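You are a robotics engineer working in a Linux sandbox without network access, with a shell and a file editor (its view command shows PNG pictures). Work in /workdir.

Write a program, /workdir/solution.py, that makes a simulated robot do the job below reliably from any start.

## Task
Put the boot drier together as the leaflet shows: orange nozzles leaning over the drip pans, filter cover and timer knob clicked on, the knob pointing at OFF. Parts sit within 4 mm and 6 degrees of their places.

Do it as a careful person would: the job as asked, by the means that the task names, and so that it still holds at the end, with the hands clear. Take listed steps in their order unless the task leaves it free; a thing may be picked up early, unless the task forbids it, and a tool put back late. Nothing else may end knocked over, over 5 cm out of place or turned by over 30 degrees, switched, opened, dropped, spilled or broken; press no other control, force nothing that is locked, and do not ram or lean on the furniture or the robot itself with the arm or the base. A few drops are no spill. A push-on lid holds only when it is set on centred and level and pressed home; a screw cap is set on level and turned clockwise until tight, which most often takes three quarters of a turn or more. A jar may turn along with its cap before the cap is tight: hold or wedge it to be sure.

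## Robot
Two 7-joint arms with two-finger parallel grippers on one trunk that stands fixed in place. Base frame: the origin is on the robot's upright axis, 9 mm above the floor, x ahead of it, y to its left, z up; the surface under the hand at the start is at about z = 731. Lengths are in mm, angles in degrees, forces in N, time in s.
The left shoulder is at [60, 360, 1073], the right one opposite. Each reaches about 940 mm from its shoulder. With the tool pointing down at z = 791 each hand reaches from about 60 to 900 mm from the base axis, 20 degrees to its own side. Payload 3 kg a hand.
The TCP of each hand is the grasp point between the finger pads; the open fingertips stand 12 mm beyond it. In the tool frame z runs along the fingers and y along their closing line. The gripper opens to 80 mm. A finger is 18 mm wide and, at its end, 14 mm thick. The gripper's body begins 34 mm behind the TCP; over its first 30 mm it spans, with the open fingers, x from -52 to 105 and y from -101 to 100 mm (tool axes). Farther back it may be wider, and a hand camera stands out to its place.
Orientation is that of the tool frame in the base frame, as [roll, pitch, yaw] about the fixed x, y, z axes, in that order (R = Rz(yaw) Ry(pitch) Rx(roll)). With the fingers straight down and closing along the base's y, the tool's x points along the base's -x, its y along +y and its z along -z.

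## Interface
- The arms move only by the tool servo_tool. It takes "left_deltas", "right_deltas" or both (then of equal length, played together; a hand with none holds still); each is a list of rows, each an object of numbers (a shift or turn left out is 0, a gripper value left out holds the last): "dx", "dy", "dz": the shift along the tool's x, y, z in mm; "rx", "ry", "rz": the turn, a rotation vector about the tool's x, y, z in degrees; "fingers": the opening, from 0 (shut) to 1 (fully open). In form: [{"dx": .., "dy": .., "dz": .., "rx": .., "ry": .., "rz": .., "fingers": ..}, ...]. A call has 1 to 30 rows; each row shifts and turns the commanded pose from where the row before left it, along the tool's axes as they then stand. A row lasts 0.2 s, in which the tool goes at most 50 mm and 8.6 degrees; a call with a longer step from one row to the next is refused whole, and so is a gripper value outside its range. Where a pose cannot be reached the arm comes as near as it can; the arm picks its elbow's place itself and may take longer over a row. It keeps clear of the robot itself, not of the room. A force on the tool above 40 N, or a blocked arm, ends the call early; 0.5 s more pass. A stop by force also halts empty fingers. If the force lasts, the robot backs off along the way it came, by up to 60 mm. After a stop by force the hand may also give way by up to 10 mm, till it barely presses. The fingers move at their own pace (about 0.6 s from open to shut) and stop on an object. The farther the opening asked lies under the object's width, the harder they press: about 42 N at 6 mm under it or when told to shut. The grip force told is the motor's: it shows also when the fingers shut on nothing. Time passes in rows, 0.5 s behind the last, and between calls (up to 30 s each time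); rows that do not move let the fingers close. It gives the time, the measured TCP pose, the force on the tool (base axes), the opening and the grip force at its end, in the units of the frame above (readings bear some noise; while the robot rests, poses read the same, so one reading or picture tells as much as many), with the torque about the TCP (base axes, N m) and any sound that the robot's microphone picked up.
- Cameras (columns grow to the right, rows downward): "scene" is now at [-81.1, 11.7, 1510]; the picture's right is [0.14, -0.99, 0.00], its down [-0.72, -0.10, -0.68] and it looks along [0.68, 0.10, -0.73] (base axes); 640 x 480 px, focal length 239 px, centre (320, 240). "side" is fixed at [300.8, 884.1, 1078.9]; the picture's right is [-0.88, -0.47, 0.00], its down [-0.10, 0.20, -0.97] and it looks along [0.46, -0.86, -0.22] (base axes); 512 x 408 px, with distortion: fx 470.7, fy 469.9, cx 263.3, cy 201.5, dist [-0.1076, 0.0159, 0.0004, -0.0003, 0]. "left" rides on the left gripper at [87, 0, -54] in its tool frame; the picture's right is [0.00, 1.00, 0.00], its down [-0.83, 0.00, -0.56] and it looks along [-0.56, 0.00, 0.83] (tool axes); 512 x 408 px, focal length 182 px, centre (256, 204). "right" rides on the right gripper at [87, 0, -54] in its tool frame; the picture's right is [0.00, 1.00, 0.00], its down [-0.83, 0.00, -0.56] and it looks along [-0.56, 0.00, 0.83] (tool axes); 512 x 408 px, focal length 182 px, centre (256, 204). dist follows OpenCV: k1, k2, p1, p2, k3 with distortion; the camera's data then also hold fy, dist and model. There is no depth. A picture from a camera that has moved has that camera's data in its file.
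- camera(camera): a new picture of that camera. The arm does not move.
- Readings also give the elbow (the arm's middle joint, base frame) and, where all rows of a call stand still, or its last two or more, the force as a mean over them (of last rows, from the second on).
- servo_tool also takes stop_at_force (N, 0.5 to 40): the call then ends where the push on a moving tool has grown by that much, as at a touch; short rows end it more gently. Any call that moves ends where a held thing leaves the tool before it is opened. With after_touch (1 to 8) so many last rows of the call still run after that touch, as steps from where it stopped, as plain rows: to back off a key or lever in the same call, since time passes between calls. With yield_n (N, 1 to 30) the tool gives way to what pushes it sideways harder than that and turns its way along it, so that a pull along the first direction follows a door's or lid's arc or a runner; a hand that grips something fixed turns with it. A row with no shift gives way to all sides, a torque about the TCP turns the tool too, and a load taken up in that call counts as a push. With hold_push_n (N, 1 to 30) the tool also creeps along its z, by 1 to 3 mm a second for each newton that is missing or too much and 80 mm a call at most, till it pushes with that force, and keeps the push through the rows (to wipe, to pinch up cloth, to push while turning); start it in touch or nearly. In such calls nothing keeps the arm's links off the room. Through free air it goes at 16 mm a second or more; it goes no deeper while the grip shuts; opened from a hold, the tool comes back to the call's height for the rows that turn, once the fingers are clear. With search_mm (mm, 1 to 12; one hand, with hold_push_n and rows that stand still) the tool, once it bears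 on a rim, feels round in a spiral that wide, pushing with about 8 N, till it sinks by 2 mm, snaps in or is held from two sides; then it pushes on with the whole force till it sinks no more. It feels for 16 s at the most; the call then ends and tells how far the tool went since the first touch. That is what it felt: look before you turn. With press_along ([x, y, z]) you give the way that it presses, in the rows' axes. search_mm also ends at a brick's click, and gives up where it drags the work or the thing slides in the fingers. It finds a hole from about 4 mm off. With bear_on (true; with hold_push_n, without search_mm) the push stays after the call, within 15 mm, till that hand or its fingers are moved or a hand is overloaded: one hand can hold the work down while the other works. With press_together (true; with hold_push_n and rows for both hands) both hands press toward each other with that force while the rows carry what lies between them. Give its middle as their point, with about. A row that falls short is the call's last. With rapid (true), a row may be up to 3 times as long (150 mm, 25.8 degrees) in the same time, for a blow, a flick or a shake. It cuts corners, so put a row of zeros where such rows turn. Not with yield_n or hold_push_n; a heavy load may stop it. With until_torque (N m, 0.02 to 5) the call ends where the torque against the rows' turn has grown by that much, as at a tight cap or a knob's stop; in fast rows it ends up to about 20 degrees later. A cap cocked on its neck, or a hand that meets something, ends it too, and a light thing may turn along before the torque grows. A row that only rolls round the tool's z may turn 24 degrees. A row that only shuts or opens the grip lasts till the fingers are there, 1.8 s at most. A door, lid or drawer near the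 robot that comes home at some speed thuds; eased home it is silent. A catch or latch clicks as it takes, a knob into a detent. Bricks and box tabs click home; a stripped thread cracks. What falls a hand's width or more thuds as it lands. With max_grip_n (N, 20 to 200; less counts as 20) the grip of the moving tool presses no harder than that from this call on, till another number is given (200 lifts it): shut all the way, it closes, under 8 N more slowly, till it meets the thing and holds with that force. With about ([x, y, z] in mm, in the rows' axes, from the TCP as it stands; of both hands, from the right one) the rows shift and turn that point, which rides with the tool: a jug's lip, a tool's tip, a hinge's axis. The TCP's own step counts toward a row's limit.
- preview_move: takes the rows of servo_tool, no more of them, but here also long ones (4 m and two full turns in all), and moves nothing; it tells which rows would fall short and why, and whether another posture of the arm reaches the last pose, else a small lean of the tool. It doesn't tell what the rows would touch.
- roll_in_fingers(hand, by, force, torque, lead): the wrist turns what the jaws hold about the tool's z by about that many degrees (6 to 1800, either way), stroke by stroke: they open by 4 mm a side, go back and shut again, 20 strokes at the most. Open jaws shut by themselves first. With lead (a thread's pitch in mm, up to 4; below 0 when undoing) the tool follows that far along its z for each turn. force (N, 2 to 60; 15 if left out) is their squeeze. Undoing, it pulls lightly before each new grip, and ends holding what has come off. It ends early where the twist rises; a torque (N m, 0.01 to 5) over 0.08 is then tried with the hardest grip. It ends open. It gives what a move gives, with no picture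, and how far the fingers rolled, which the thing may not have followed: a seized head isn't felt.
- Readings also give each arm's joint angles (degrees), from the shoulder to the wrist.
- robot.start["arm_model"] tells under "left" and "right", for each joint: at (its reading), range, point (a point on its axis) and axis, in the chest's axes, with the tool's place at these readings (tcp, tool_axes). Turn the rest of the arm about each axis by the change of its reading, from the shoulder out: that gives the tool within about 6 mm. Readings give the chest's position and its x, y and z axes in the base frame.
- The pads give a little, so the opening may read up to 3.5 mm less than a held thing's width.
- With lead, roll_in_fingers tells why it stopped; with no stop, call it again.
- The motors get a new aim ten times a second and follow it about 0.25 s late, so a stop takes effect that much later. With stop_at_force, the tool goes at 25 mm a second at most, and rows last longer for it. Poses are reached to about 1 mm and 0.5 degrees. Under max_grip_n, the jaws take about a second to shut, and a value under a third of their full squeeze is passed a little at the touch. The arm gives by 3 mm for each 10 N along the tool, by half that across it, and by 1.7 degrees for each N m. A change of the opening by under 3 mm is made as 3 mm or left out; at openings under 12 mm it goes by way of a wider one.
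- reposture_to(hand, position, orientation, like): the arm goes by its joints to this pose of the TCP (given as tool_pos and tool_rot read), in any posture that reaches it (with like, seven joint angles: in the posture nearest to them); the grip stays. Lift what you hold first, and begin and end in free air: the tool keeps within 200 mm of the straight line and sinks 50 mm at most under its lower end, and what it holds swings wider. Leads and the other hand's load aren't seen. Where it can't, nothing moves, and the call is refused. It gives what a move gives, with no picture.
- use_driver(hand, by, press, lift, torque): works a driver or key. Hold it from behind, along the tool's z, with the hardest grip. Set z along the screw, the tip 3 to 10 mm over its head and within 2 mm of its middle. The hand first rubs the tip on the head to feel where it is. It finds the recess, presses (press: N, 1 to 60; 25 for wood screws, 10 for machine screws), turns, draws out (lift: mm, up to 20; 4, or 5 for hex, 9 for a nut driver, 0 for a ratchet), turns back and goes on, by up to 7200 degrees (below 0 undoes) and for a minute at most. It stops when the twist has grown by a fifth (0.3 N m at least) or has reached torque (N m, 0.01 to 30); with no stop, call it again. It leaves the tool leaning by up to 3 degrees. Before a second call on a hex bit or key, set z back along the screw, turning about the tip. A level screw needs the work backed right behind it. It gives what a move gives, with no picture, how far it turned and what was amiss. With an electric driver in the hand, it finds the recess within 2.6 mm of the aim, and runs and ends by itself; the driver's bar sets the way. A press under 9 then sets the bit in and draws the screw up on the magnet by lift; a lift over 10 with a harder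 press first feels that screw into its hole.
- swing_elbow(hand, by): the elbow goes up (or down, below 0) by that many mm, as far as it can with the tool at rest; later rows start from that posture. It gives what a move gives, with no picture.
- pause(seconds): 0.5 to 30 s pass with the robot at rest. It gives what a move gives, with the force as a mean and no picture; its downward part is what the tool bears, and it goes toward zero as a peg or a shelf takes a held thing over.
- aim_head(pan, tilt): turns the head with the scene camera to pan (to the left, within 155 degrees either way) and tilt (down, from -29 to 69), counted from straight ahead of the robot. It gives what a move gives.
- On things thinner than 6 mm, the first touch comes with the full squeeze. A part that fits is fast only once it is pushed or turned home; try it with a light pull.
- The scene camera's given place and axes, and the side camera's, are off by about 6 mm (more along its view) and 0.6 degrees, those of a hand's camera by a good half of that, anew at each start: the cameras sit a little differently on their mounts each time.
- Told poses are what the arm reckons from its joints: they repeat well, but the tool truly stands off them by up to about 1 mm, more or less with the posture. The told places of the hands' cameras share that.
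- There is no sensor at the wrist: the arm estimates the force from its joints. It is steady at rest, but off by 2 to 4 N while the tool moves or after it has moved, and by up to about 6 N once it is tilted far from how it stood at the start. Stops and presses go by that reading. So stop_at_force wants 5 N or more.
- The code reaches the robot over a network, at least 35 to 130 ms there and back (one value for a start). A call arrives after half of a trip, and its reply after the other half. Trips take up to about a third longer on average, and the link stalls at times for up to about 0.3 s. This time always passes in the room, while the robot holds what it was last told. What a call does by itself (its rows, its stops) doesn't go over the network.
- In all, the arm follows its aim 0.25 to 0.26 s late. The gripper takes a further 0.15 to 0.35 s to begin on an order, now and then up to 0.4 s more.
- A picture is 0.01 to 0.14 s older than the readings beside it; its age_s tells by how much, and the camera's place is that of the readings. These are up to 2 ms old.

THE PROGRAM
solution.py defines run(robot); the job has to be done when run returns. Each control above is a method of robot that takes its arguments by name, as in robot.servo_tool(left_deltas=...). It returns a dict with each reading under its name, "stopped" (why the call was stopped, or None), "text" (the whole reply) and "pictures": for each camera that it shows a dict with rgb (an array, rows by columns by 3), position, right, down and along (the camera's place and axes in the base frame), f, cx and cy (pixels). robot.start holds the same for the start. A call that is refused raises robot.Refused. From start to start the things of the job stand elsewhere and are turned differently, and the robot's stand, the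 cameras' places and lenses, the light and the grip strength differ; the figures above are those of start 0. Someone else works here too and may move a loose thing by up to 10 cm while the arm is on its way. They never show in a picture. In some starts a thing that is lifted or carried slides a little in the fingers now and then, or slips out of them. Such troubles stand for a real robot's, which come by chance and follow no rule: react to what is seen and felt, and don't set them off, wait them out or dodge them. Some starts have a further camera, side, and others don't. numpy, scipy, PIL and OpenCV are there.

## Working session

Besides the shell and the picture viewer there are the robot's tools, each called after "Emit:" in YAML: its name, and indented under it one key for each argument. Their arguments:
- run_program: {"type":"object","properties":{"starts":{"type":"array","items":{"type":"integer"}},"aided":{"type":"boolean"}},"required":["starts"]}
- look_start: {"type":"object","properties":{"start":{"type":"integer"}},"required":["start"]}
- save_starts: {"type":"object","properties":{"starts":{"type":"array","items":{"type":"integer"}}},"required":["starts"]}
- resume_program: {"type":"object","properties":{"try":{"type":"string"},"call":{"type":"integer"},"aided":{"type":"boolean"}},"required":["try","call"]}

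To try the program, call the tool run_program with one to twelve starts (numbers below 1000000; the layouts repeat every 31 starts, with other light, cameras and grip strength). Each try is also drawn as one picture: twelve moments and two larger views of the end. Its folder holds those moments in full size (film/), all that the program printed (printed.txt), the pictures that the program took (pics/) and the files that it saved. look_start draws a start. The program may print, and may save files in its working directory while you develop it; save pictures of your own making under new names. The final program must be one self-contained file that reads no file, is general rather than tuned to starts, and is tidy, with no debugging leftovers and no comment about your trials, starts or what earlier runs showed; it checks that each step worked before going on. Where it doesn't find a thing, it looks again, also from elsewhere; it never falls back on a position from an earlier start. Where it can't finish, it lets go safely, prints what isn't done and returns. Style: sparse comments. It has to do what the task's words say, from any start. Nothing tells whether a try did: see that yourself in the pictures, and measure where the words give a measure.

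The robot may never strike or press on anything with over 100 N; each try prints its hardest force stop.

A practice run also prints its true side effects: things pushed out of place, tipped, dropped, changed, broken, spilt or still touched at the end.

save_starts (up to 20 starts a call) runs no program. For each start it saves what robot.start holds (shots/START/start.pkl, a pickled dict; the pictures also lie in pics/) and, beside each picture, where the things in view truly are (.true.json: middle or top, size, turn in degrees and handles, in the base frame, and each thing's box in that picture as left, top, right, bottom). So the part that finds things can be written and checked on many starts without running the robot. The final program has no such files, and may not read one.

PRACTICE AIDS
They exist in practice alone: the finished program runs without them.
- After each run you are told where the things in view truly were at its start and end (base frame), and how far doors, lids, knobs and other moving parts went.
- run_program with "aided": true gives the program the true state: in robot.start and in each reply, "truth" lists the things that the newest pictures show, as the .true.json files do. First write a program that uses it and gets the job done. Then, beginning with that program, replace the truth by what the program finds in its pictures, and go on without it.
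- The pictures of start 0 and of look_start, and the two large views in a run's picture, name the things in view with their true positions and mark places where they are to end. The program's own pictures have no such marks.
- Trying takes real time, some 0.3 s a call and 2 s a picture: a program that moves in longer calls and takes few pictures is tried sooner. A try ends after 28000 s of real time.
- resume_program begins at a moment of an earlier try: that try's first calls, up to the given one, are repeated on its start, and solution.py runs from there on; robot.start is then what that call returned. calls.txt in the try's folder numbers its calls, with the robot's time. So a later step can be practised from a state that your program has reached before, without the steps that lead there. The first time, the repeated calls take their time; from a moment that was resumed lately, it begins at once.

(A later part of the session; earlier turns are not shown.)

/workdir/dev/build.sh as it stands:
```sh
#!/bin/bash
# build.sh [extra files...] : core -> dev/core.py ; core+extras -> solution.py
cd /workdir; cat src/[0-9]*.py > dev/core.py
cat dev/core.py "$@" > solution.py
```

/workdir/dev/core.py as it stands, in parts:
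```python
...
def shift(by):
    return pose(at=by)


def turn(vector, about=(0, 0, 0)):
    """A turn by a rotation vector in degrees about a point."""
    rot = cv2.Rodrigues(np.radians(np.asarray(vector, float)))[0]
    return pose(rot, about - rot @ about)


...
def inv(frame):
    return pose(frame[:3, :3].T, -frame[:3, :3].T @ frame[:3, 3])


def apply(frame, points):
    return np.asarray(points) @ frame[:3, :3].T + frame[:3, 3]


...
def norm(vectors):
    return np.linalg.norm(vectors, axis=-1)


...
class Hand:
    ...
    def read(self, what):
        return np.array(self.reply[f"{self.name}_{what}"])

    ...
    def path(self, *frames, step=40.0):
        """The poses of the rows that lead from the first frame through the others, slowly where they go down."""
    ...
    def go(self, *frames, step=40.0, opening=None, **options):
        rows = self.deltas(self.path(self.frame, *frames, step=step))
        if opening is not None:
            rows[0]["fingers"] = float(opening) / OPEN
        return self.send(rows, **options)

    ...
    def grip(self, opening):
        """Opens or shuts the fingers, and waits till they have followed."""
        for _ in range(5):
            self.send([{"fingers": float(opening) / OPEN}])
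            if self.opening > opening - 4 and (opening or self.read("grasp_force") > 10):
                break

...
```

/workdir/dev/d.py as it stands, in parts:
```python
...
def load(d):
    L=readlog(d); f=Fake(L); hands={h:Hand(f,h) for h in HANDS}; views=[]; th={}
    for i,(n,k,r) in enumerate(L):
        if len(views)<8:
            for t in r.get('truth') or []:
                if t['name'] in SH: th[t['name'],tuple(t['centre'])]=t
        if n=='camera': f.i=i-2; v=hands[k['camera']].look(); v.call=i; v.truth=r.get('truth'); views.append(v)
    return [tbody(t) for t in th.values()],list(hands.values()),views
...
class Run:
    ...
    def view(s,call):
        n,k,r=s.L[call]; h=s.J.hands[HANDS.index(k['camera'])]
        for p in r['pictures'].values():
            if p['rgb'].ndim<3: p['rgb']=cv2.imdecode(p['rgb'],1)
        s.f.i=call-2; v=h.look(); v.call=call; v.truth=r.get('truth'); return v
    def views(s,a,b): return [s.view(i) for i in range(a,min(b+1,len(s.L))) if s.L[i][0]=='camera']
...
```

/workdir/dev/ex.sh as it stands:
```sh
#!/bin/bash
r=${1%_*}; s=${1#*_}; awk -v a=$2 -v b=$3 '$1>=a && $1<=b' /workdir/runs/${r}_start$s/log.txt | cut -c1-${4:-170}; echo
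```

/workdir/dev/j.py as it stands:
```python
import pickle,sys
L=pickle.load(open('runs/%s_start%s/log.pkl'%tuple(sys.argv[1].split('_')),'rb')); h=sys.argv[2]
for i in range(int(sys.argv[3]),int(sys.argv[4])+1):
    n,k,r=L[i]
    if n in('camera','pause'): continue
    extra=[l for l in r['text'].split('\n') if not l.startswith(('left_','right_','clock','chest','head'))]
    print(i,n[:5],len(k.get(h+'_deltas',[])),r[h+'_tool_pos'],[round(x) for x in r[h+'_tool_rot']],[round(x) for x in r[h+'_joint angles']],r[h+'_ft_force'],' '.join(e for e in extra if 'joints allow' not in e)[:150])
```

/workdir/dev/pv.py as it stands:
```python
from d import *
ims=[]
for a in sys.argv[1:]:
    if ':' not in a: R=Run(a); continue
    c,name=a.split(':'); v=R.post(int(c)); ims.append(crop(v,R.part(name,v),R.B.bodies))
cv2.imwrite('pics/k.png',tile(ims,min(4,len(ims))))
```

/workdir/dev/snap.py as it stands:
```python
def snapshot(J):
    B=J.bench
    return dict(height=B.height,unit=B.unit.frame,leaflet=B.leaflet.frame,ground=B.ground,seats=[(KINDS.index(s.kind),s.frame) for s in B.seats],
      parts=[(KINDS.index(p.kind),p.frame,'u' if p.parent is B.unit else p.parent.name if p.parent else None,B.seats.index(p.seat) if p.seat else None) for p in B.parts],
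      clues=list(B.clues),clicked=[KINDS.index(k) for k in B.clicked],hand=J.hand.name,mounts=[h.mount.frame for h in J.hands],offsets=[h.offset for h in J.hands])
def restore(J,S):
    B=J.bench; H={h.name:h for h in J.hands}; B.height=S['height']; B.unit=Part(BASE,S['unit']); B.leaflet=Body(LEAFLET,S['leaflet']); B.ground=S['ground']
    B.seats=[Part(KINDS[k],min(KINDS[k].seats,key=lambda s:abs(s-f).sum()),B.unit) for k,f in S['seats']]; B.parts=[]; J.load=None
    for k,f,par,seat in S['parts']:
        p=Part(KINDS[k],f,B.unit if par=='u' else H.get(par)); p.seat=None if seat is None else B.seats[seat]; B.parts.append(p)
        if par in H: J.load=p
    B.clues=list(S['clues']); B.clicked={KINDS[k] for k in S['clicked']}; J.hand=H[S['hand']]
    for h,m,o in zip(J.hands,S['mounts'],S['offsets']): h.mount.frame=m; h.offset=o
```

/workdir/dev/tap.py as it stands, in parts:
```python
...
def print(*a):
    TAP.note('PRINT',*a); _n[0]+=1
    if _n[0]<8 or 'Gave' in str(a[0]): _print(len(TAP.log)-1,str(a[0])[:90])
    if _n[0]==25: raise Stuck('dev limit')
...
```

Emit:
run_program:
  starts: [231,300,301,302,303,304,305,306]
  aided: true

```text
start 231: the program ran to its end; ended at 1076 s after 569 calls; force stops 1, the hardest at 40 N; side effects: none; picture: runs/021_start231/film.png
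truly, at the start (base frame, mm): drier unit middle [866.0, -7.0, 782.0], turned 8.0 degrees; boot duct middle [523.0, 55.0, 794.0], turned -86.0 degrees; boot nozzle middle [841.0, 238.0, 791.0], turned 43.0 degrees; glove duct middle [753.0, 277.0, 774.0], turned -18.0 degrees; glove paddle middle [564.0, 233.0, 792.0], turned -148.0 degrees; drip pan middle [734.0, 163.0, 755.0], turned -80.0 degrees; boot duct middle [763.0, -211.0, 794.0], turned -3.0 degrees; boot nozzle middle [686.0, -365.0, 791.0], turned -76.0 degrees; glove duct middle [834.0, -248.0, 774.0], turned -31.0 degrees; glove paddle middle [812.0, -297.0, 792.0], turned 2.0 degrees; drip pan middle [446.0, -195.0, 755.0], turned -64.0 degrees; air filter middle [662.0, 29.0, 757.0], turned 151.0 degrees; cedar block middle [647.0, -179.0, 759.0], turned 60.0 degrees; filter cover middle [577.0, -139.0, 760.0], turned 52.0 degrees; timer knob middle [623.0, -464.0, 756.0], turned -121.0 degrees
truly, at the end (base frame, mm): drier unit middle [757.0, 2.0, 782.0], turned 11.0 degrees; boot duct middle [639.0, 28.0, 847.0], turned -169.0 degrees; boot nozzle middle [858.0, 56.0, 921.0], turned 11.0 degrees; glove duct middle [783.0, 62.0, 827.0], turned -169.0 degrees; glove paddle middle [783.0, 62.0, 884.0], turned 11.0 degrees; drip pan middle [661.0, -56.0, 808.0], turned 11.0 degrees; boot duct middle [855.0, 70.0, 847.0], turned 11.0 degrees; boot nozzle middle [642.0, 14.0, 921.0], turned 10.0 degrees; glove duct middle [709.0, 47.0, 827.0], turned -169.0 degrees; glove paddle middle [710.0, 48.0, 884.0], turned 11.0 degrees; drip pan middle [868.0, -15.0, 808.0], turned -169.0 degrees; air filter middle [735.0, -45.0, 812.0], turned -169.0 degrees; cedar block middle [755.0, 10.0, 812.0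], turned -118.0 degrees; filter cover middle [735.0, -45.0, 813.0], turned 11.0 degrees; timer knob middle [805.0, -36.0, 809.0], turned 11.0 degrees; splash guard middle [600.0, -1021.0, 757.0], turned -94.0 degrees
95 the filter cover isn't where it was
121 the filter cover left the fingers
165 things have changed round the timer knob
201 the cedar block left the fingers
234 the cedar block doesn't sit as it should
328 the glove duct is held across its corners

start 300: the program ran to its end; ended at 805 s after 456 calls; force stops 0; side effects: none; picture: runs/021_start300/film.png
truly, at the start (base frame, mm): drier unit middle [721.0, 23.0, 772.0], turned -96.0 degrees; boot duct middle [627.0, 360.0, 784.0], turned -117.0 degrees; boot nozzle middle [826.0, 255.0, 781.0], turned -112.0 degrees; glove duct middle [556.0, 316.0, 764.0], turned -127.0 degrees; glove paddle middle [906.0, 178.0, 782.0], turned 76.0 degrees; drip pan middle [707.0, 317.0, 745.0], turned 43.0 degrees; boot duct middle [852.0, -311.0, 784.0], turned -124.0 degrees; boot nozzle middle [742.0, -258.0, 781.0], turned -161.0 degrees; glove duct middle [839.0, -111.0, 764.0], turned -7.0 degrees; glove paddle middle [670.0, -305.0, 782.0], turned -99.0 degrees; drip pan middle [660.0, -196.0, 745.0], turned -20.0 degrees; air filter middle [572.0, 155.0, 747.0], turned -107.0 degrees; cedar block middle [450.0, -213.0, 749.0], turned 47.0 degrees; filter cover middle [547.0, -12.0, 751.0], turned 144.0 degrees; timer knob middle [556.0, -106.0, 746.0], turned 31.0 degrees
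truly, at the end (base frame, mm): drier unit middle [721.0, 23.0, 772.0], turned -96.0 degrees; boot duct middle [757.0, -91.0, 837.0], turned 84.0 degrees; boot nozzle middle [768.0, 129.0, 911.0], turned -96.0 degrees; glove duct middle [779.0, 55.0, 817.0], turned -96.0 degrees; glove paddle middle [779.0, 55.0, 874.0], turned 84.0 degrees; drip pan middle [673.0, -78.0, 798.0], turned 84.0 degrees; boot duct middle [781.0, 127.0, 837.0], turned -96.0 degrees; boot nozzle middle [743.0, -90.0, 911.0], turned -96.0 degrees; glove duct middle [770.0, -21.0, 817.0], turned 85.0 degrees; glove paddle middle [771.0, -21.0, 874.0], turned -95.0 degrees; drip pan middle [695.0, 132.0, 798.0], turned -96.0 degrees; air filter middle [682.0, 57.0, 802.0], turned -96.0 degrees; cedar block middle [729.0, 22.0, 802.0], turned -57.0 degrees; filter cover middle [682.0, 57.0, 804.0], turned 84.0 degrees; timer knob middle [671.0, -12.0, 800.0], turned -96.0 degrees; splash guard middle [526.0, -864.0, 747.0], turned -99.0 degrees
214 the drip pan isn't where it was
315 the glove paddle doesn't sit as it should

start 301: the program ran to its end; ended at 671 s after 376 calls; force stops 0; side effects: none; picture: runs/021_start301/film.png
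truly, at the start (base frame, mm): drier unit middle [694.0, 85.0, 773.0], turned -89.0 degrees; boot duct middle [628.0, 316.0, 785.0], turned -76.0 degrees; boot nozzle middle [827.0, 335.0, 783.0], turned -128.0 degrees; glove duct middle [838.0, 119.0, 765.0], turned 129.0 degrees; glove paddle middle [691.0, 415.0, 784.0], turned 26.0 degrees; drip pan middle [526.0, 272.0, 747.0], turned -135.0 degrees; boot duct middle [617.0, -135.0, 785.0], turned -74.0 degrees; boot nozzle middle [726.0, -306.0, 783.0], turned 16.0 degrees; glove duct middle [434.0, -79.0, 765.0], turned -118.0 degrees; glove paddle middle [526.0, -164.0, 784.0], turned -115.0 degrees; drip pan middle [807.0, -142.0, 747.0], turned -23.0 degrees; air filter middle [473.0, 176.0, 749.0], turned 87.0 degrees; cedar block middle [396.0, -192.0, 751.0], turned -115.0 degrees; filter cover middle [507.0, 32.0, 752.0], turned -128.0 degrees; timer knob middle [565.0, -259.0, 748.0], turned -2.0 degrees
truly, at the end (base frame, mm): drier unit middle [694.0, 85.0, 773.0], turned -89.0 degrees; boot duct middle [741.0, 195.0, 838.0], turned 91.0 degrees; boot nozzle middle [727.0, 195.0, 913.0], turned -89.0 degrees; glove duct middle [749.0, 48.0, 818.0], turned 91.0 degrees; glove paddle middle [748.0, 123.0, 876.0], turned -88.0 degrees; drip pan middle [655.0, 190.0, 800.0], turned -89.0 degrees; boot duct middle [744.0, -25.0, 838.0], turned -89.0 degrees; boot nozzle middle [731.0, -25.0, 913.0], turned -89.0 degrees; glove duct middle [748.0, 123.0, 818.0], turned -89.0 degrees; glove paddle middle [749.0, 48.0, 876.0], turned -89.0 degrees; drip pan middle [658.0, -21.0, 800.0], turned 91.0 degrees; air filter middle [652.0, 114.0, 803.0], turned -89.0 degrees; cedar block middle [702.0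, 85.0, 804.0], turned -153.0 degrees; filter cover middle [652.0, 114.0, 805.0], turned -89.0 degrees; timer knob middle [649.0, 44.0, 801.0], turned -90.0 degrees; splash guard middle [547.0, -861.0, 749.0], turned -95.0 degrees
86 things have changed round the timer knob

start 302: the program ran to its end; ended at 766 s after 411 calls; force stops 0; side effects: none; picture: runs/021_start302/film.png
truly, at the start (base frame, mm): drier unit middle [762.0, -34.0, 785.0], turned -77.0 degrees; boot duct middle [864.0, 167.0, 797.0], turned 27.0 degrees; boot nozzle middle [837.0, 271.0, 794.0], turned -73.0 degrees; glove duct middle [746.0, 374.0, 777.0], turned -49.0 degrees; glove paddle middle [748.0, 208.0, 795.0], turned 96.0 degrees; drip pan middle [551.0, 171.0, 758.0], turned 122.0 degrees; boot duct middle [828.0, -394.0, 797.0], turned 15.0 degrees; boot nozzle middle [764.0, -248.0, 794.0], turned -14.0 degrees; glove duct middle [553.0, -230.0, 777.0], turned -45.0 degrees; glove paddle middle [585.0, -365.0, 795.0], turned -70.0 degrees; drip pan middle [648.0, -262.0, 758.0], turned -180.0 degrees; air filter middle [571.0, 4.0, 760.0], turned -89.0 degrees; cedar block middle [645.0, -144.0, 762.0], turned 101.0 degrees; filter cover middle [531.0, -124.0, 763.0], turned 146.0 degrees; timer knob middle [692.0, -381.0, 759.0], turned -17.0 degrees
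truly, at the end (base frame, mm): drier unit middle [762.0, -34.0, 785.0], turned -77.0 degrees; boot duct middle [784.0, 84.0, 850.0], turned -77.0 degrees; boot nozzle middle [771.0, 80.0, 924.0], turned -77.0 degrees; glove duct middle [806.0, 15.0, 830.0], turned 103.0 degrees; glove paddle middle [806.0, 15.0, 887.0], turned 103.0 degrees; drip pan middle [701.0, 60.0, 811.0], turned 103.0 degrees; boot duct middle [834.0, -131.0, 850.0], turned -77.0 degrees; boot nozzle middle [820.0, -133.0, 924.0], turned -77.0 degrees; glove duct middle [823.0, -59.0, 830.0], turned 103.0 degrees; glove paddle middle [823.0, -59.0, 887.0], turned 103.0 degrees; drip pan middle [748.0, -145.0, 811.0], turned -77.0 degrees; air filter middle [715.0, -15.0, 815.0], turned -77.0 degrees; cedar block middle [770.0, -33.0, 815.0], turned 85.0 degrees; filter cover middle [715.0, -15.0, 816.0], turned 103.0 degrees; timer knob middle [727.0, -84.0, 812.0], turned -78.0 degrees
124 the drip pan isn't where it was

start 303: the program ran to its end; ended at 674 s after 372 calls; force stops 0; side effects: none; picture: runs/021_start303/film.png
truly, at the start (base frame, mm): drier unit middle [725.0, 34.0, 782.0], turned -82.0 degrees; boot duct middle [722.0, 303.0, 794.0], turned -121.0 degrees; boot nozzle middle [613.0, 344.0, 792.0], turned -22.0 degrees; glove duct middle [822.0, 404.0, 774.0], turned 102.0 degrees; glove paddle middle [792.0, 240.0, 793.0], turned -63.0 degrees; drip pan middle [485.0, 216.0, 756.0], turned -173.0 degrees; boot duct middle [727.0, -157.0, 794.0], turned 127.0 degrees; boot nozzle middle [837.0, -299.0, 792.0], turned -98.0 degrees; glove duct middle [641.0, -158.0, 774.0], turned 33.0 degrees; glove paddle middle [860.0, -40.0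, 793.0], turned -165.0 degrees; drip pan middle [527.0, -76.0, 756.0], turned 27.0 degrees; air filter middle [570.0, 200.0, 758.0], turned 155.0 degrees; cedar block middle [717.0, -258.0, 760.0], turned -5.0 degrees; filter cover middle [565.0, 31.0, 761.0], turned 143.0 degrees; timer knob middle [528.0, -179.0, 757.0], turned 44.0 degrees
truly, at the end (base frame, mm): drier unit middle [725.0, 34.0, 782.0], turned -82.0 degrees; boot duct middle [756.0, 150.0, 847.0], turned -81.0 degrees; boot nozzle middle [743.0, 148.0, 922.0], turned -81.0 degrees; glove duct middle [773.0, 80.0, 827.0], turned -82.0 degrees; glove paddle middle [773.0, 80.0, 885.0], turned -82.0 degrees; drip pan middle [672.0, 133.0, 809.0], turned 98.0 degrees; boot duct middle [788.0, -67.0, 847.0], turned 98.0 degrees; boot nozzle middle [775.0, -69.0, 922.0], turned -82.0 degrees; glove duct middle [784.0, 5.0, 827.0], turned -81.0 degrees; glove paddle middle [784.0, 5.0, 885.0], turned -81.0 degrees; drip pan middle [702.0, -76.0, 809.0], turned -81.0 degrees; air filter middle [679.0, 58.0, 811.0], turned 98.0 degrees; cedar block middle [733.0, 35.0, 813.0], turned 68.0 degrees; filter cover middle [679.0, 58.0, 814.0], turned -82.0 degrees; timer knob middle [685.0, -12.0, 810.0], turned -82.0 degrees; splash guard middle [787.0, -897.0, 758.0], turned -82.0 degrees
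80 things have changed round the timer knob

start 304: the program ran to its end; ended at 716 s after 391 calls; force stops 0; side effects: none; picture: runs/021_start304/film.png
truly, at the start (base frame, mm): drier unit middle [703.0, 42.0, 773.0], turned -85.0 degrees; boot duct middle [442.0, 112.0, 785.0], turned -167.0 degrees; boot nozzle middle [806.0, 344.0, 782.0], turned -4.0 degrees; glove duct middle [735.0, 232.0, 765.0], turned -14.0 degrees; glove paddle middle [524.0, 286.0, 783.0], turned -49.0 degrees; drip pan middle [604.0, 233.0, 746.0], turned -83.0 degrees; boot duct middle [447.0, -41.0, 785.0], turned -6.0 degrees; boot nozzle middle [650.0, -325.0, 782.0], turned -97.0 degrees; glove duct middle [556.0, -288.0, 765.0], turned -50.0 degrees; glove paddle middle [681.0, -227.0, 783.0], turned -115.0 degrees; drip pan middle [545.0, -174.0, 746.0], turned -105.0 degrees; air filter middle [561.0, 105.0, 748.0], turned -92.0 degrees; cedar block middle [404.0, -199.0, 750.0], turned 177.0 degrees; filter cover middle [532.0, -38.0, 751.0], turned 158.0 degrees; timer knob middle [657.0, -159.0, 747.0], turned 94.0 degrees; leaflet middle [928.0, -136.0, 870.0], turned -89.0 degrees
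truly, at the end (base frame, mm): drier unit middle [703.0, 42.0, 773.0], turned -85.0 degrees; boot duct middle [741.0, 156.0, 838.0], turned -86.0 degrees; boot nozzle middle [728.0, 154.0, 912.0], turned -85.0 degrees; glove duct middle [760.0, 9.0, 818.0], turned 95.0 degrees; glove paddle middle [754.0, 84.0, 875.0], turned -85.0 degrees; drip pan middle [656.0, 144.0, 799.0], turned -85.0 degrees; boot duct middle [760.0, -63.0, 838.0], turned -85.0 degrees; boot nozzle middle [747.0, -64.0, 912.0], turned -85.0 degrees; glove duct middle [754.0, 85.0, 818.0], turned -85.0 degrees; glove paddle middle [759.0, 8.0, 875.0], turned -86.0 degrees; drip pan middle [674.0, -66.0, 799.0], turned -85.0 degrees; air filter middle [658.0, 69.0, 802.0], turned 95.0 degrees; cedar block middle [711.0, 43.0, 803.0], turned -75.0 degrees; filter cover middle [659.0, 69.0, 804.0], turned -85.0 degrees; timer knob middle [661.0, -1.0, 800.0], turned -84.0 degrees; splash guard middle [605.0, -897.0, 748.0], turned -88.0 degrees
34 the air filter isn't where it was

start 305: the program ran to its end; ended at 876 s after 439 calls; force stops 0; side effects: none; picture: runs/021_start305/film.png
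truly, at the start (base frame, mm): drier unit middle [717.0, 116.0, 772.0], turned -97.0 degrees; boot duct middle [864.0, 96.0, 784.0], turned -4.0 degrees; boot nozzle middle [772.0, 360.0, 782.0], turned 16.0 degrees; glove duct middle [894.0, 303.0, 764.0], turned 43.0 degrees; glove paddle middle [711.0, 331.0, 783.0], turned -98.0 degrees; drip pan middle [548.0, 320.0, 746.0], turned 24.0 degrees; boot duct middle [659.0, -77.0, 784.0], turned 103.0 degrees; boot nozzle middle [701.0, -198.0, 782.0], turned -106.0 degrees; glove duct middle [572.0, 35.0, 764.0], turned 110.0 degrees; glove paddle middle [702.0, -322.0, 783.0], turned 72.0 degrees; drip pan middle [574.0, -98.0, 746.0], turned -84.0 degrees; air filter middle [536.0, 163.0, 748.0], turned -32.0 degrees; cedar block middle [449.0, 47.0, 750.0], turned 95.0 degrees; filter cover middle [565.0, 99.0, 751.0], turned 175.0 degrees; timer knob middle [561.0, -241.0, 747.0], turned 79.0 degrees; leaflet middle [975.0, -250.0, 869.0], turned -100.0 degrees
truly, at the end (base frame, mm): drier unit middle [717.0, 116.0, 772.0], turned -97.0 degrees; boot duct middle [778.0, 219.0, 837.0], turned -96.0 degrees; boot nozzle middle [765.0, 220.0, 912.0], turned -96.0 degrees; glove duct middle [775.0, 147.0, 817.0], turned -97.0 degrees; glove paddle middle [776.0, 148.0, 875.0], turned -97.0 degrees; drip pan middle [692.0, 225.0, 799.0], turned -97.0 degrees; boot duct middle [751.0, 1.0, 837.0], turned 83.0 degrees; boot nozzle middle [738.0, 3.0, 912.0], turned -97.0 degrees; glove duct middle [766.0, 72.0, 817.0], turned -97.0 degrees; glove paddle middle [767.0, 72.0, 875.0], turned 83.0 degrees; drip pan middle [666.0, 15.0, 799.0], turned -97.0 degrees; air filter middle [678.0, 151.0, 803.0],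 turned -97.0 degrees; cedar block middle [725.0, 115.0, 803.0], turned 117.0 degrees; filter cover middle [679.0, 150.0, 804.0], turned -97.0 degrees; timer knob middle [666.0, 81.0, 800.0], turned -97.0 degrees; splash guard middle [565.0, -822.0, 748.0], turned -95.0 degrees
34 the air filter isn't where it was
79 the filter cover left the fingers
341 the boot duct left the fingers

start 306: the program ran to its end; ended at 364 s after 175 calls; force stops 0; side effects: bd cover on the floor; picture: runs/021_start306/film.png
truly, at the start (base frame, mm): drier unit middle [705.0, 111.0, 779.0], turned -95.0 degrees; boot duct middle [495.0, 303.0, 791.0], turned -159.0 degrees; boot nozzle middle [719.0, 395.0, 788.0], turned 87.0 degrees; glove duct middle [761.0, 324.0, 771.0], turned -29.0 degrees; glove paddle middle [677.0, 476.0, 789.0], turned -1.0 degrees; drip pan middle [602.0, 391.0, 752.0], turned -173.0 degrees; boot duct middle [725.0, -95.0, 791.0], turned 124.0 degrees; boot nozzle middle [620.0, -109.0, 788.0], turned 3.0 degrees; glove duct middle [861.0, 237.0, 771.0], turned -17.0 degrees; glove paddle middle [500.0, 93.0, 789.0], turned -5.0 degrees; drip pan middle [548.0, -13.0, 752.0], turned -178.0 degrees; air filter middle [545.0, 197.0, 754.0], turned -62.0 degrees; cedar block middle [605.0, -219.0, 756.0], turned 25.0 degrees; filter cover middle [464.0, 171.0, 758.0], turned 94.0 degrees; timer knob middle [465.0, -55.0, 753.0], turned -164.0 degrees; leaflet middle [963.0, -136.0, 876.0], turned -89.0 degrees
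truly, at the end (base frame, mm): drier unit middle [707.0, 111.0, 779.0], turned -95.0 degrees; boot duct middle [495.0, 303.0, 791.0], turned -159.0 degrees; boot nozzle middle [719.0, 395.0, 788.0], turned 87.0 degrees; glove duct middle [761.0, 324.0, 771.0], turned -29.0 degrees; glove paddle middle [677.0, 476.0, 789.0], turned -1.0 degrees; drip pan middle [602.0, 391.0, 752.0], turned -173.0 degrees; boot duct middle [725.0, -95.0, 791.0], turned 124.0 degrees; boot nozzle middle [620.0, -109.0, 788.0], turned 3.0 degrees; glove duct middle [861.0, 237.0, 771.0], turned -17.0 degrees; glove paddle middle [500.0, 93.0, 789.0], turned -5.0 degrees; drip pan middle [548.0, -13.0, 752.0], turned -178.0 degrees; air filter middle [668.0, 145.0, 810.0], turned -95.0 degrees; cedar block middle [605.0, -219.0, 756.0], turned 25.0 degrees; filter cover middle [876.0, 612.0, 17.0], turned -105.0 degrees; timer knob middle [465.0, -55.0, 753.0], turned -164.0 degrees; splash guard middle [520.0, -785.0, 754.0], turned -98.0 degrees
78 the filter cover doesn't sit as it should
172 Gave up: can't find the filter cover. Not in place:
```

```bash
cd /workdir && export OMP_NUM_THREADS=1 && python dev/ev.py 021 | grep calls | cut -c1-200; dev/ex.sh 021_306 28 92 180 | grep -v mark; python dev/j.py 021_306 left 68 76; python dev/pv.py 021_306 54:air 68:cover 71:cover 78:air 2>&1 | tail -1
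```

```text
021_start231 570 calls 1075.5 s 23 carries 9 slid? 16 ['cedar block 0.5 z0.7 y0 t180', 'timer knob 0.5 z0.7 y0 t0']
021_start300 457 calls 805.4 s 18 carries 8 slid? 16 ['timer knob 0.1 z1.7 y0 t0']
021_start301 377 calls 670.5 s 15 carries 6 slid? 16 ['timer knob 0.4 z0.7 y-1 t0']
021_start302 412 calls 765.9 s 16 carries 6 slid? 15 ['timer knob 1.1 z0.7 y-1 t0']
021_start303 373 calls 673.6 s 15 carries 5 slid? 16 ['timer knob 0.0 z0.7 y0 t0']
021_start304 392 calls 716.4 s 15 carries 5 slid? 16 ['timer knob 0.9 z0.7 y1 t0']
021_start305 440 calls 876.1 s 17 carries 10 slid? 16 ['timer knob 1.0 z0.7 y0 t0']
021_start306 176 calls 363.9 s 2 carries 1 slid? 16 ['boot duct 283.0 z-51.3 y-64 t0', 'boot nozzle 180.4 z-129.3 y-178 t0', 'glove duct 179.9 z-51.3 y66 t0']
30 CARRY air filter right cost 46 w 30 42.0 at [546. 197. 753.] lean 0 0 seat [ 0.  -0.  27.5]
35    see [-0.4 -0.6 -0.5] pa97 fi94 gp88 bd97 no95 co93
37    grip 28.8 34.2 [ 1.5  1.3 -0.7]
40    see [ 0.  -0.4 -0.5] pa95 fi88 gp96 gp87 bd98 no86 co91 ('held', [-0.2, 0.1, -0.0], [0.0, -0.0, 0.0])
44    see [-0.2 -0.2 -0.7] U91 gd97 fi56 gp98 bd98 no94 co93 ('held', [0.2, 0.0, 0.0], [-0.0, -0.0, 0.0])
44    SLID? 0.78 -> 0.82 [0.2 0.  0. ] [-0. -0.  0.]
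47    see [-0.1 -0.  -0.8] U91 gd98 fi80 gp96 bd99 no94 co93 ('held', [-0.1, -0.0, 0.0], [-0.0, -0.0, 0.0])
48    push 1.7 -> 1.7 True [ 2.3  1.3 -1.7]
49    settle fi 0.0 0.0 True
52    see [-0.2  0.3 -0.5] U90 gd92 fi88 gp97 bd98 no96 co94
52    settle fi 2.5 0.3 True
52 CARRY filter cover left cost 18 w 44 56.0 at [465. 171. 756.] lean 0 0 seat [-0.  0. 19.]
59    see [-0.1  1.7  0.7] gp72 bd91 co88 kn97
61    grip 43.7 33.8 [ 1.6 -0.3 -0.2]
64    see [0.5 0.8 0.3] bd88 co79 ('held', [0.2, 0.2, 0.0], [-0.0, 0.0, -0.0])
68    see [-0.   0.8  0.3] U92 gd95 pa97 fi88 gp94 co79 ('held', [0.0, -0.0, 0.0], [0.1, 0.0, -0.1])
71    see [-0.   0.9  0.4] U91 pa92 gp95 co81 ('held', [-0.0, -0.0, -0.0], [0.0, -0.0, 0.0])
73    ! snap 
73    push 1.8 -> 0.6 True [-11.9   5.2  22.4]
74    settle co 0.0 0.0 True
75    ! pop 
78    see [-0.6  0.9  0.5] U82 gd98 gp94 co23 bd72 no54
78 PRINT the filter cover doesn't sit as it should
92    see [-1.2 -0.9  0.7] U70 gd70 pa68 gd63 pa63 fi30 gp79 bd92 no70 kn78 bd75 no86
92    FOUND [] missing ['co'] 3.6s

69 servo 4 [665.4, 144.1, 846.1] [180, 0, 84] [6, 34, 15, 106, -12, 41, -68] [1.0, -0.9, -0.4] 
72 servo 12 [666.0, 144.8, 816.5] [180, 0, 84] [6, 38, 14, 105, -14, 38, -67] [1.1, -0.8, 1.1] stopped in row 12 (left hand): the force on the tool changed by as much as was asked; the commanded pose now lies on the row's line, as far along as t
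73 servo 8 [665.8, 144.7, 815.3] [180, 0, 85] [7, 38, 13, 105, -14, 38, -67] [-11.9, 5.2, 22.4] heard: snap
74 servo 1 [662.5, 145.0, 815.2] [180, 0, 85] [7, 37, 14, 106, -14, 38, -67] [-9.0, 0.3, 1.8] 
75 servo 6 [666.4, 145.2, 858.8] [-180, 0, 85] [6, 33, 15, 106, -12, 43, -68] [2.7, -1.8, -0.5] heard: pop
76 servo 1 [662.8, 144.3, 864.9] [180, 0, 85] [6, 32, 15, 107, -12, 42, -68] [1.5, -1.3, -2.0] 
KeyError: 'camera'
```

```bash
cd /workdir && export OMP_NUM_THREADS=1 && python - <<'E'
import pickle,glob,numpy as np
L=pickle.load(open('runs/021_start306/log.pkl','rb'))
for i in range(72,79):
    n,k,r=L[i]; print(i,n,r.get('clock'),r.get('left_width'),r.get('left_grasp_force'),r.get('left_ft_torque'),[(t['centre'],t['tilt']) for t in r.get('truth') or [] if 'filter' in t['name']])
print([{a:round(b,1) for a,b in x.items() if abs(b)>.05} for x in L[75][1]['left_deltas']][:3])
# all releases after a snap
for d in sorted(glob.glob('runs/01[3-9]*')+glob.glob('runs/02*')):
    try: L=pickle.load(open(d+'/log.pkl','rb'))
    except: continue
    for i,(n,k,r) in enumerate(L[:-3]):
        if 'snap' in str(r.get('heard')):
            h='left' if 'left_deltas' in k else 'right'; a,b=L[i+1][2],L[i+2][2]; N=np.linalg.norm
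            mv=np.subtract(a[h+'_tool_pos'],r[h+'_tool_pos'])
            if N(mv)>1.2 or N(a[h+'_ft_force'])>6 or b.get('heard') or b['stopped']: print(d[5:],i,'w',r[h+'_width'],a[h+'_width'],'F',r[h+'_ft_force'],a[h+'_ft_force'],'moved',mv.round(1),b.get('heard'),bool(b['stopped']))
E
python dev/pv.py 021_306 68:cover 71:cover 78:air
```

```text
72 servo_tool 143.4 43.7 34.1 [0.13, 0.03, -0.07] [([666.0, 145.0, 810.0], 0), ([666.0, 145.0, 812.0], 0)]
73 servo_tool 145.6 43.7 33.6 [0.57, -0.27, 0.08] [([666.0, 145.0, 810.0], 0), ([666.0, 145.0, 811.0], 0)]
74 servo_tool 147.0 54.0 0.0 [0.11, -0.08, -0.13] [([668.0, 145.0, 810.0], 0), ([668.0, 144.0, 811.0], 0)]
75 servo_tool 148.8 55.7 0.0 [0.16, 0.32, -0.15] [([668.0, 145.0, 810.0], 3), ([672.0, 145.0, 854.0], 1)]
76 servo_tool 149.5 55.7 0.1 [0.13, 0.29, -0.11] [([668.0, 145.0, 810.0], 3), ([669.0, 144.0, 860.0], 0)]
77 pause 150.6 55.7 0.0 [0.17, 0.35, -0.11] [([668.0, 145.0, 810.0], 3), ([669.0, 144.0, 860.0], 0)]
78 camera None None None None [([668.0, 145.0, 810.0], 3), ([669.0, 144.0, 860.0], 0)]
[{}, {'dx': 0.1, 'dy': 0.1, 'dz': -10.0}, {'dx': 0.1, 'dy': 0.1, 'dz': -10.0}]
016_start120 76 w 43.4 43.5 F [-14.4, 5.4, 30.2] [0.2, 0.2, 2.6] moved [0. 0. 0.] pop False
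020_start112 120 w 29.0 42.0 F [-10.3, -9.9, 28.0] [2.1, -0.1, 0.0] moved [ 0.   0.  -0.1] None True
021_start306 73 w 43.7 54.0 F [-11.9, 5.2, 22.4] [-9.0, 0.3, 1.8] moved [-3.3  0.3 -0.1] pop False
```

View /workdir/pics/k.png

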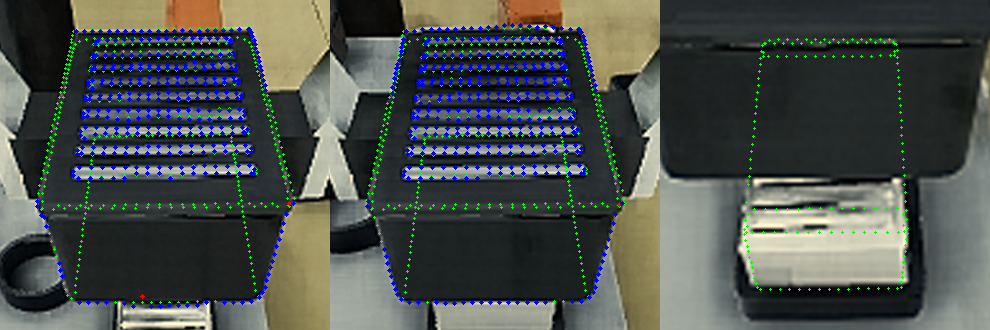

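```bash
cd /workdir && export OMP_NUM_THREADS=1 && python - <<'E'
import sys; sys.path.insert(0,'dev')
from d import *
for d,a,b in (('021_306',71,125),('016_120',74,100)):
    R=Run(d); last=None
    for i in range(a,b):
        n,k,r=R.L[i]
        if n!='servo_tool': continue
        h=R.J.hands[0 if 'left_deltas' in k else 1]; h.reply=r; T=[t for t in r.get('truth') or [] if 'cover' in t['name']]
        if T: 
            rel=apply(inv(h.told),np.array(T[0]['centre'])); print(d,i,r['clock'],h.opening,h.read('grasp_force'),rel.round(1),T[0]['tilt'],r.get('heard',''))
            if norm(rel)>70: break
R=Run('021_306'); v=R.view(78); w=R.views(79,92)[0]
cv2.imwrite('pics/k.png',np.hstack([cv2.resize(np.clip(x.rgb[210:360,140:372,::-1],0,255).astype(np.uint8)[::-1,::-1],None,fx=2.6,fy=2.6,interpolation=cv2.INTER_CUBIC) for x in (v,w)]))
E
```

```text
021_306 72 143.4 43.7 34.1 [ 0.2 -0.   4.5] 0 
021_306 73 145.6 43.7 33.6 [0.3 0.1 4.3] 0 snap
021_306 74 147.0 54.0 0.0 [-0.5  5.5  4.2] 0 
021_306 75 148.8 55.7 0.0 [0.3 5.6 4.8] 1 pop
021_306 76 149.5 55.7 0.1 [0.3 6.2 4.9] 0 
021_306 79 151.9 55.7 0.0 [-0.   5.4  4.7] 0 
021_306 80 155.5 79.7 0.1 [ 0.4 17.7  4.5] 10 
021_306 83 162.3 79.7 0.0 [ 0.2 17.8  4.4] 1 
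021_306 86 167.0 79.7 0.0 [ 0.4 18.2  4.6] 20 
021_306 89 173.6 79.7 0.2 [-0.3 17.8  4.8] 10 
021_306 90 174.4 79.7 0.1 [ 0.5 17.5  4.4] 10 
021_306 93 181.2 79.7 0.0 [ 0.1 18.4  4.7] 10 
021_306 94 184.6 79.7 0.0 [ 0.3 18.1  5.2] 20 
021_306 97 188.9 79.7 0.0 [ 0.3 18.1  4.9] 20 
021_306 100 196.1 79.7 0.0 [ 0.2 18.8  4.8] 20 
021_306 103 200.5 79.7 0.1 [ 0.4 17.6  4.7] 10 
021_306 106 202.4 79.7 0.1 [ 0.6 18.5  4.4] 10 
021_306 107 206.6 79.7 0.0 [ 0.6 17.6  4.9] 0 
021_306 108 210.2 41.8 0.0 [-314.  1118.  -140.3] 0 
016_120 74 151.2 43.4 30.2 [0.2 0.1 5. ] 0 
016_120 75 153.4 43.4 29.8 [ 0.4 -0.1  4.8] 0 
016_120 76 155.5 43.4 30.1 [0.5 0.5 4.8] 0 snap
016_120 77 161.9 43.5 0.0 [0.5 0.5 4.8] 0 
016_120 78 163.7 56.2 0.0 [1.  6.6 4.2] 0 pop
016_120 79 164.6 56.2 0.0 [0.4 6.8 4.3] 0 
016_120 82 166.9 56.2 0.0 [0.3 6.3 4.2] 0 
016_120 83 170.5 80.0 0.1 [-0.1 18.8  4.3] 10 
016_120 86 177.2 80.0 0.1 [ 0.6 18.1  4.6] 0 
016_120 89 181.9 80.0 0.1 [ 0.  17.6  4.3] 20 
016_120 92 188.4 80.0 0.1 [-0.2 17.9  4.6] 10 
016_120 95 194.0 80.0 0.0 [ 0.3 18.5  5.1] 10 
016_120 96 197.5 80.0 0.1 [ 0.1 18.9  4.8] 20 
016_120 99 201.6 80.0 0.1 [ 0.3 18.7  4.7] 20 
```

View /workdir/pics/k.png

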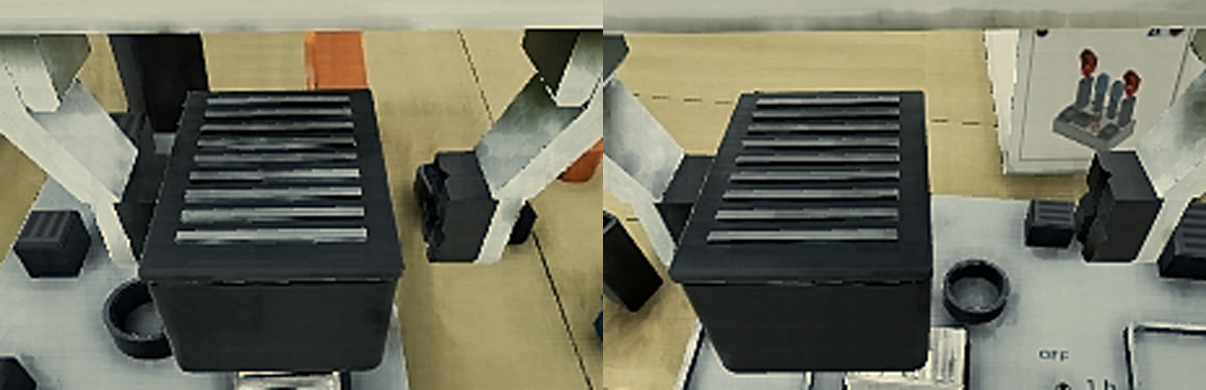

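```bash
cd /workdir && cat > dev/x_stick.py <<'E'
def run(robot):
    h=Hand(robot,'left')
    def say(t): print(t,h.opening,h.read('tool_pos'),h.read('ft_force'),h.reply.get('heard',''),(h.reply['stopped'] or '')[:20])
    say('start')
    h.grip(56); say('open')
    h.grip(0); say('shut')
    h.grip(56); say('open')
    h.grip(70); say('wide')
    h.go(shift(20*Z)@h.frame,step=3,stop_at_force=6); say('up')
E
dev/build.sh dev/x_stick.py; sed -n 72,75p runs/021_start306/calls.txt | cut -c1-150
```

```text
72 143.4 s servo_tool
73 145.6 s servo_tool
74 147.0 s servo_tool
75 148.8 s servo_tool
```

Emit:
resume_program:
  try: "021_start306"
  call: 73
  aided: true

```text
start 306: the program ran to its end; ended at 153 s after 5 calls; force stops 0; side effects: bd cover is still touched; picture: runs/022_start306/film.png
truly, at the start (base frame, mm): drier unit middle [705.0, 111.0, 779.0], turned -95.0 degrees; boot duct middle [495.0, 303.0, 791.0], turned -159.0 degrees; boot nozzle middle [719.0, 395.0, 788.0], turned 87.0 degrees; glove duct middle [761.0, 324.0, 771.0], turned -29.0 degrees; glove paddle middle [677.0, 476.0, 789.0], turned -1.0 degrees; drip pan middle [602.0, 391.0, 752.0], turned -173.0 degrees; boot duct middle [725.0, -95.0, 791.0], turned 124.0 degrees; boot nozzle middle [620.0, -109.0, 788.0], turned 3.0 degrees; glove duct middle [861.0, 237.0, 771.0], turned -17.0 degrees; glove paddle middle [500.0, 93.0, 789.0], turned -5.0 degrees; drip pan middle [548.0, -13.0, 752.0], turned -178.0 degrees; air filter middle [545.0, 197.0, 754.0], turned -62.0 degrees; cedar block middle [605.0, -219.0, 756.0], turned 25.0 degrees; filter cover middle [464.0, 171.0, 758.0], turned 94.0 degrees; timer knob middle [465.0, -55.0, 753.0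], turned -164.0 degrees; leaflet middle [963.0, -136.0, 876.0], turned -89.0 degrees
truly, at the end (base frame, mm): drier unit middle [710.0, 110.0, 779.0], turned -96.0 degrees; boot duct middle [495.0, 303.0, 791.0], turned -159.0 degrees; boot nozzle middle [719.0, 395.0, 788.0], turned 87.0 degrees; glove duct middle [761.0, 324.0, 771.0], turned -29.0 degrees; glove paddle middle [677.0, 476.0, 789.0], turned -1.0 degrees; drip pan middle [602.0, 391.0, 752.0], turned -173.0 degrees; boot duct middle [725.0, -95.0, 791.0], turned 124.0 degrees; boot nozzle middle [620.0, -109.0, 788.0], turned 3.0 degrees; glove duct middle [861.0, 237.0, 771.0], turned -17.0 degrees; glove paddle middle [500.0, 93.0, 789.0], turned -5.0 degrees; drip pan middle [548.0, -13.0, 752.0], turned -178.0 degrees; air filter middle [671.0, 145.0, 810.0], turned -96.0 degrees; cedar block middle [605.0, -219.0, 756.0], turned 25.0 degrees; filter cover middle [671.0, 144.0, 811.0], turned 84.0 degrees; timer knob middle [465.0, -55.0, 753.0], turned -164.0 degrees; splash guard middle [520.0, -785.0, 754.0], turned -98.0 degrees
start 43.7 [665.8 144.9 815.3] [-11.9   5.2  22.4] snap 
open 54.0 [662.6 144.9 815. ] [-9.   0.3  1.8]  
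shut 43.7 [664.9 144.9 815.1] [-8.4  2.7  5.3]  
open 54.0 [661.9 145.2 815.2] [-9.9  1.6  1.4]  
wide 68.6 [658.  145.4 815.1] [-9.   1.4  2.8]  
up 70.1 [657.9 145.5 815.1] [ 0.3  0.6 -1.5]  stopped in row 2 (le
```

```bash
cd /workdir && cat > dev/x_stick.py <<'E'
def run(robot):
    h=Hand(robot,'left')
    def say(t):
        T=[x for x in h.reply.get('truth') or [] if 'cover' in x['name']][0]
        print(t,h.opening,apply(inv(h.told),np.array(T['centre'])).round(1),h.read('ft_force'),h.reply.get('heard',''),(h.reply['stopped'] or '')[:16])
    h.grip(56); say('open')
    home=h.frame
    for name,m in (('x',shift(6*X)),('-x',shift(-6*X)),('down',shift(4*Z)),('ry',turn(8*Y)),('rz',turn(6*Z)),('-rz',turn(-6*Z)),('rx',turn(5*X)),('-rx',turn(-5*X))):
        h.go(home@m,step=3); say(name); h.go(home,step=3)
        if h.go(home@shift(-3*Y),step=1,stop_at_force=5): say('FREE?'); h.go(shift(20*Z)@h.frame,step=3,stop_at_force=6); say('up'); return
        h.go(home)
E
dev/build.sh dev/x_stick.py
```

```text
(no output)
```

Emit:
resume_program:
  try: "021_start306"
  call: 73
  aided: true

```text
start 306: the program ran to its end; ended at 156 s after 9 calls; force stops 0; side effects: bd cover is still touched; picture: runs/023_start306/film.png
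truly, at the start (base frame, mm): drier unit middle [705.0, 111.0, 779.0], turned -95.0 degrees; boot duct middle [495.0, 303.0, 791.0], turned -159.0 degrees; boot nozzle middle [719.0, 395.0, 788.0], turned 87.0 degrees; glove duct middle [761.0, 324.0, 771.0], turned -29.0 degrees; glove paddle middle [677.0, 476.0, 789.0], turned -1.0 degrees; drip pan middle [602.0, 391.0, 752.0], turned -173.0 degrees; boot duct middle [725.0, -95.0, 791.0], turned 124.0 degrees; boot nozzle middle [620.0, -109.0, 788.0], turned 3.0 degrees; glove duct middle [861.0, 237.0, 771.0], turned -17.0 degrees; glove paddle middle [500.0, 93.0, 789.0], turned -5.0 degrees; drip pan middle [548.0, -13.0, 752.0], turned -178.0 degrees; air filter middle [545.0, 197.0, 754.0], turned -62.0 degrees; cedar block middle [605.0, -219.0, 756.0], turned 25.0 degrees; filter cover middle [464.0, 171.0, 758.0], turned 94.0 degrees; timer knob middle [465.0, -55.0, 753.0], turned -164.0 degrees; leaflet middle [963.0, -136.0, 876.0], turned -89.0 degrees
truly, at the end (base frame, mm): drier unit middle [706.0, 110.0, 779.0], turned -95.0 degrees; boot duct middle [495.0, 303.0, 791.0], turned -159.0 degrees; boot nozzle middle [719.0, 395.0, 788.0], turned 87.0 degrees; glove duct middle [761.0, 324.0, 771.0], turned -29.0 degrees; glove paddle middle [677.0, 476.0, 789.0], turned -1.0 degrees; drip pan middle [602.0, 391.0, 752.0], turned -173.0 degrees; boot duct middle [725.0, -95.0, 791.0], turned 124.0 degrees; boot nozzle middle [620.0, -109.0, 788.0], turned 3.0 degrees; glove duct middle [861.0, 237.0, 771.0], turned -17.0 degrees; glove paddle middle [500.0, 93.0, 789.0], turned -5.0 degrees; drip pan middle [548.0, -13.0, 752.0], turned -178.0 degrees; cedar block middle [605.0, -219.0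, 756.0], turned 25.0 degrees; filter cover middle [667.0, 144.0, 811.0], turned 85.0 degrees; timer knob middle [465.0, -55.0, 753.0], turned -164.0 degrees; splash guard middle [520.0, -785.0, 754.0], turned -98.0 degrees; pot stand middle [478.0, -941.0, 779.0], turned -98.0 degrees
open 54.0 [-0.4  5.4  4. ] [-9.   0.3  1.8]  
x 53.8 [-0.4  5.2  3.9] [-12.1  -9.1  11.5]  
-x 54.2 [-0.5  5.6  4. ] [-6.5 10.7  2.1]  
FREE? 55.2 [-0.3  6.1  4. ] [-0.3  8.  -0.2]  
up 55.2 [0.3 6.2 4.3] [-1.7 -2.7 -0.5]  stopped in row 3
```

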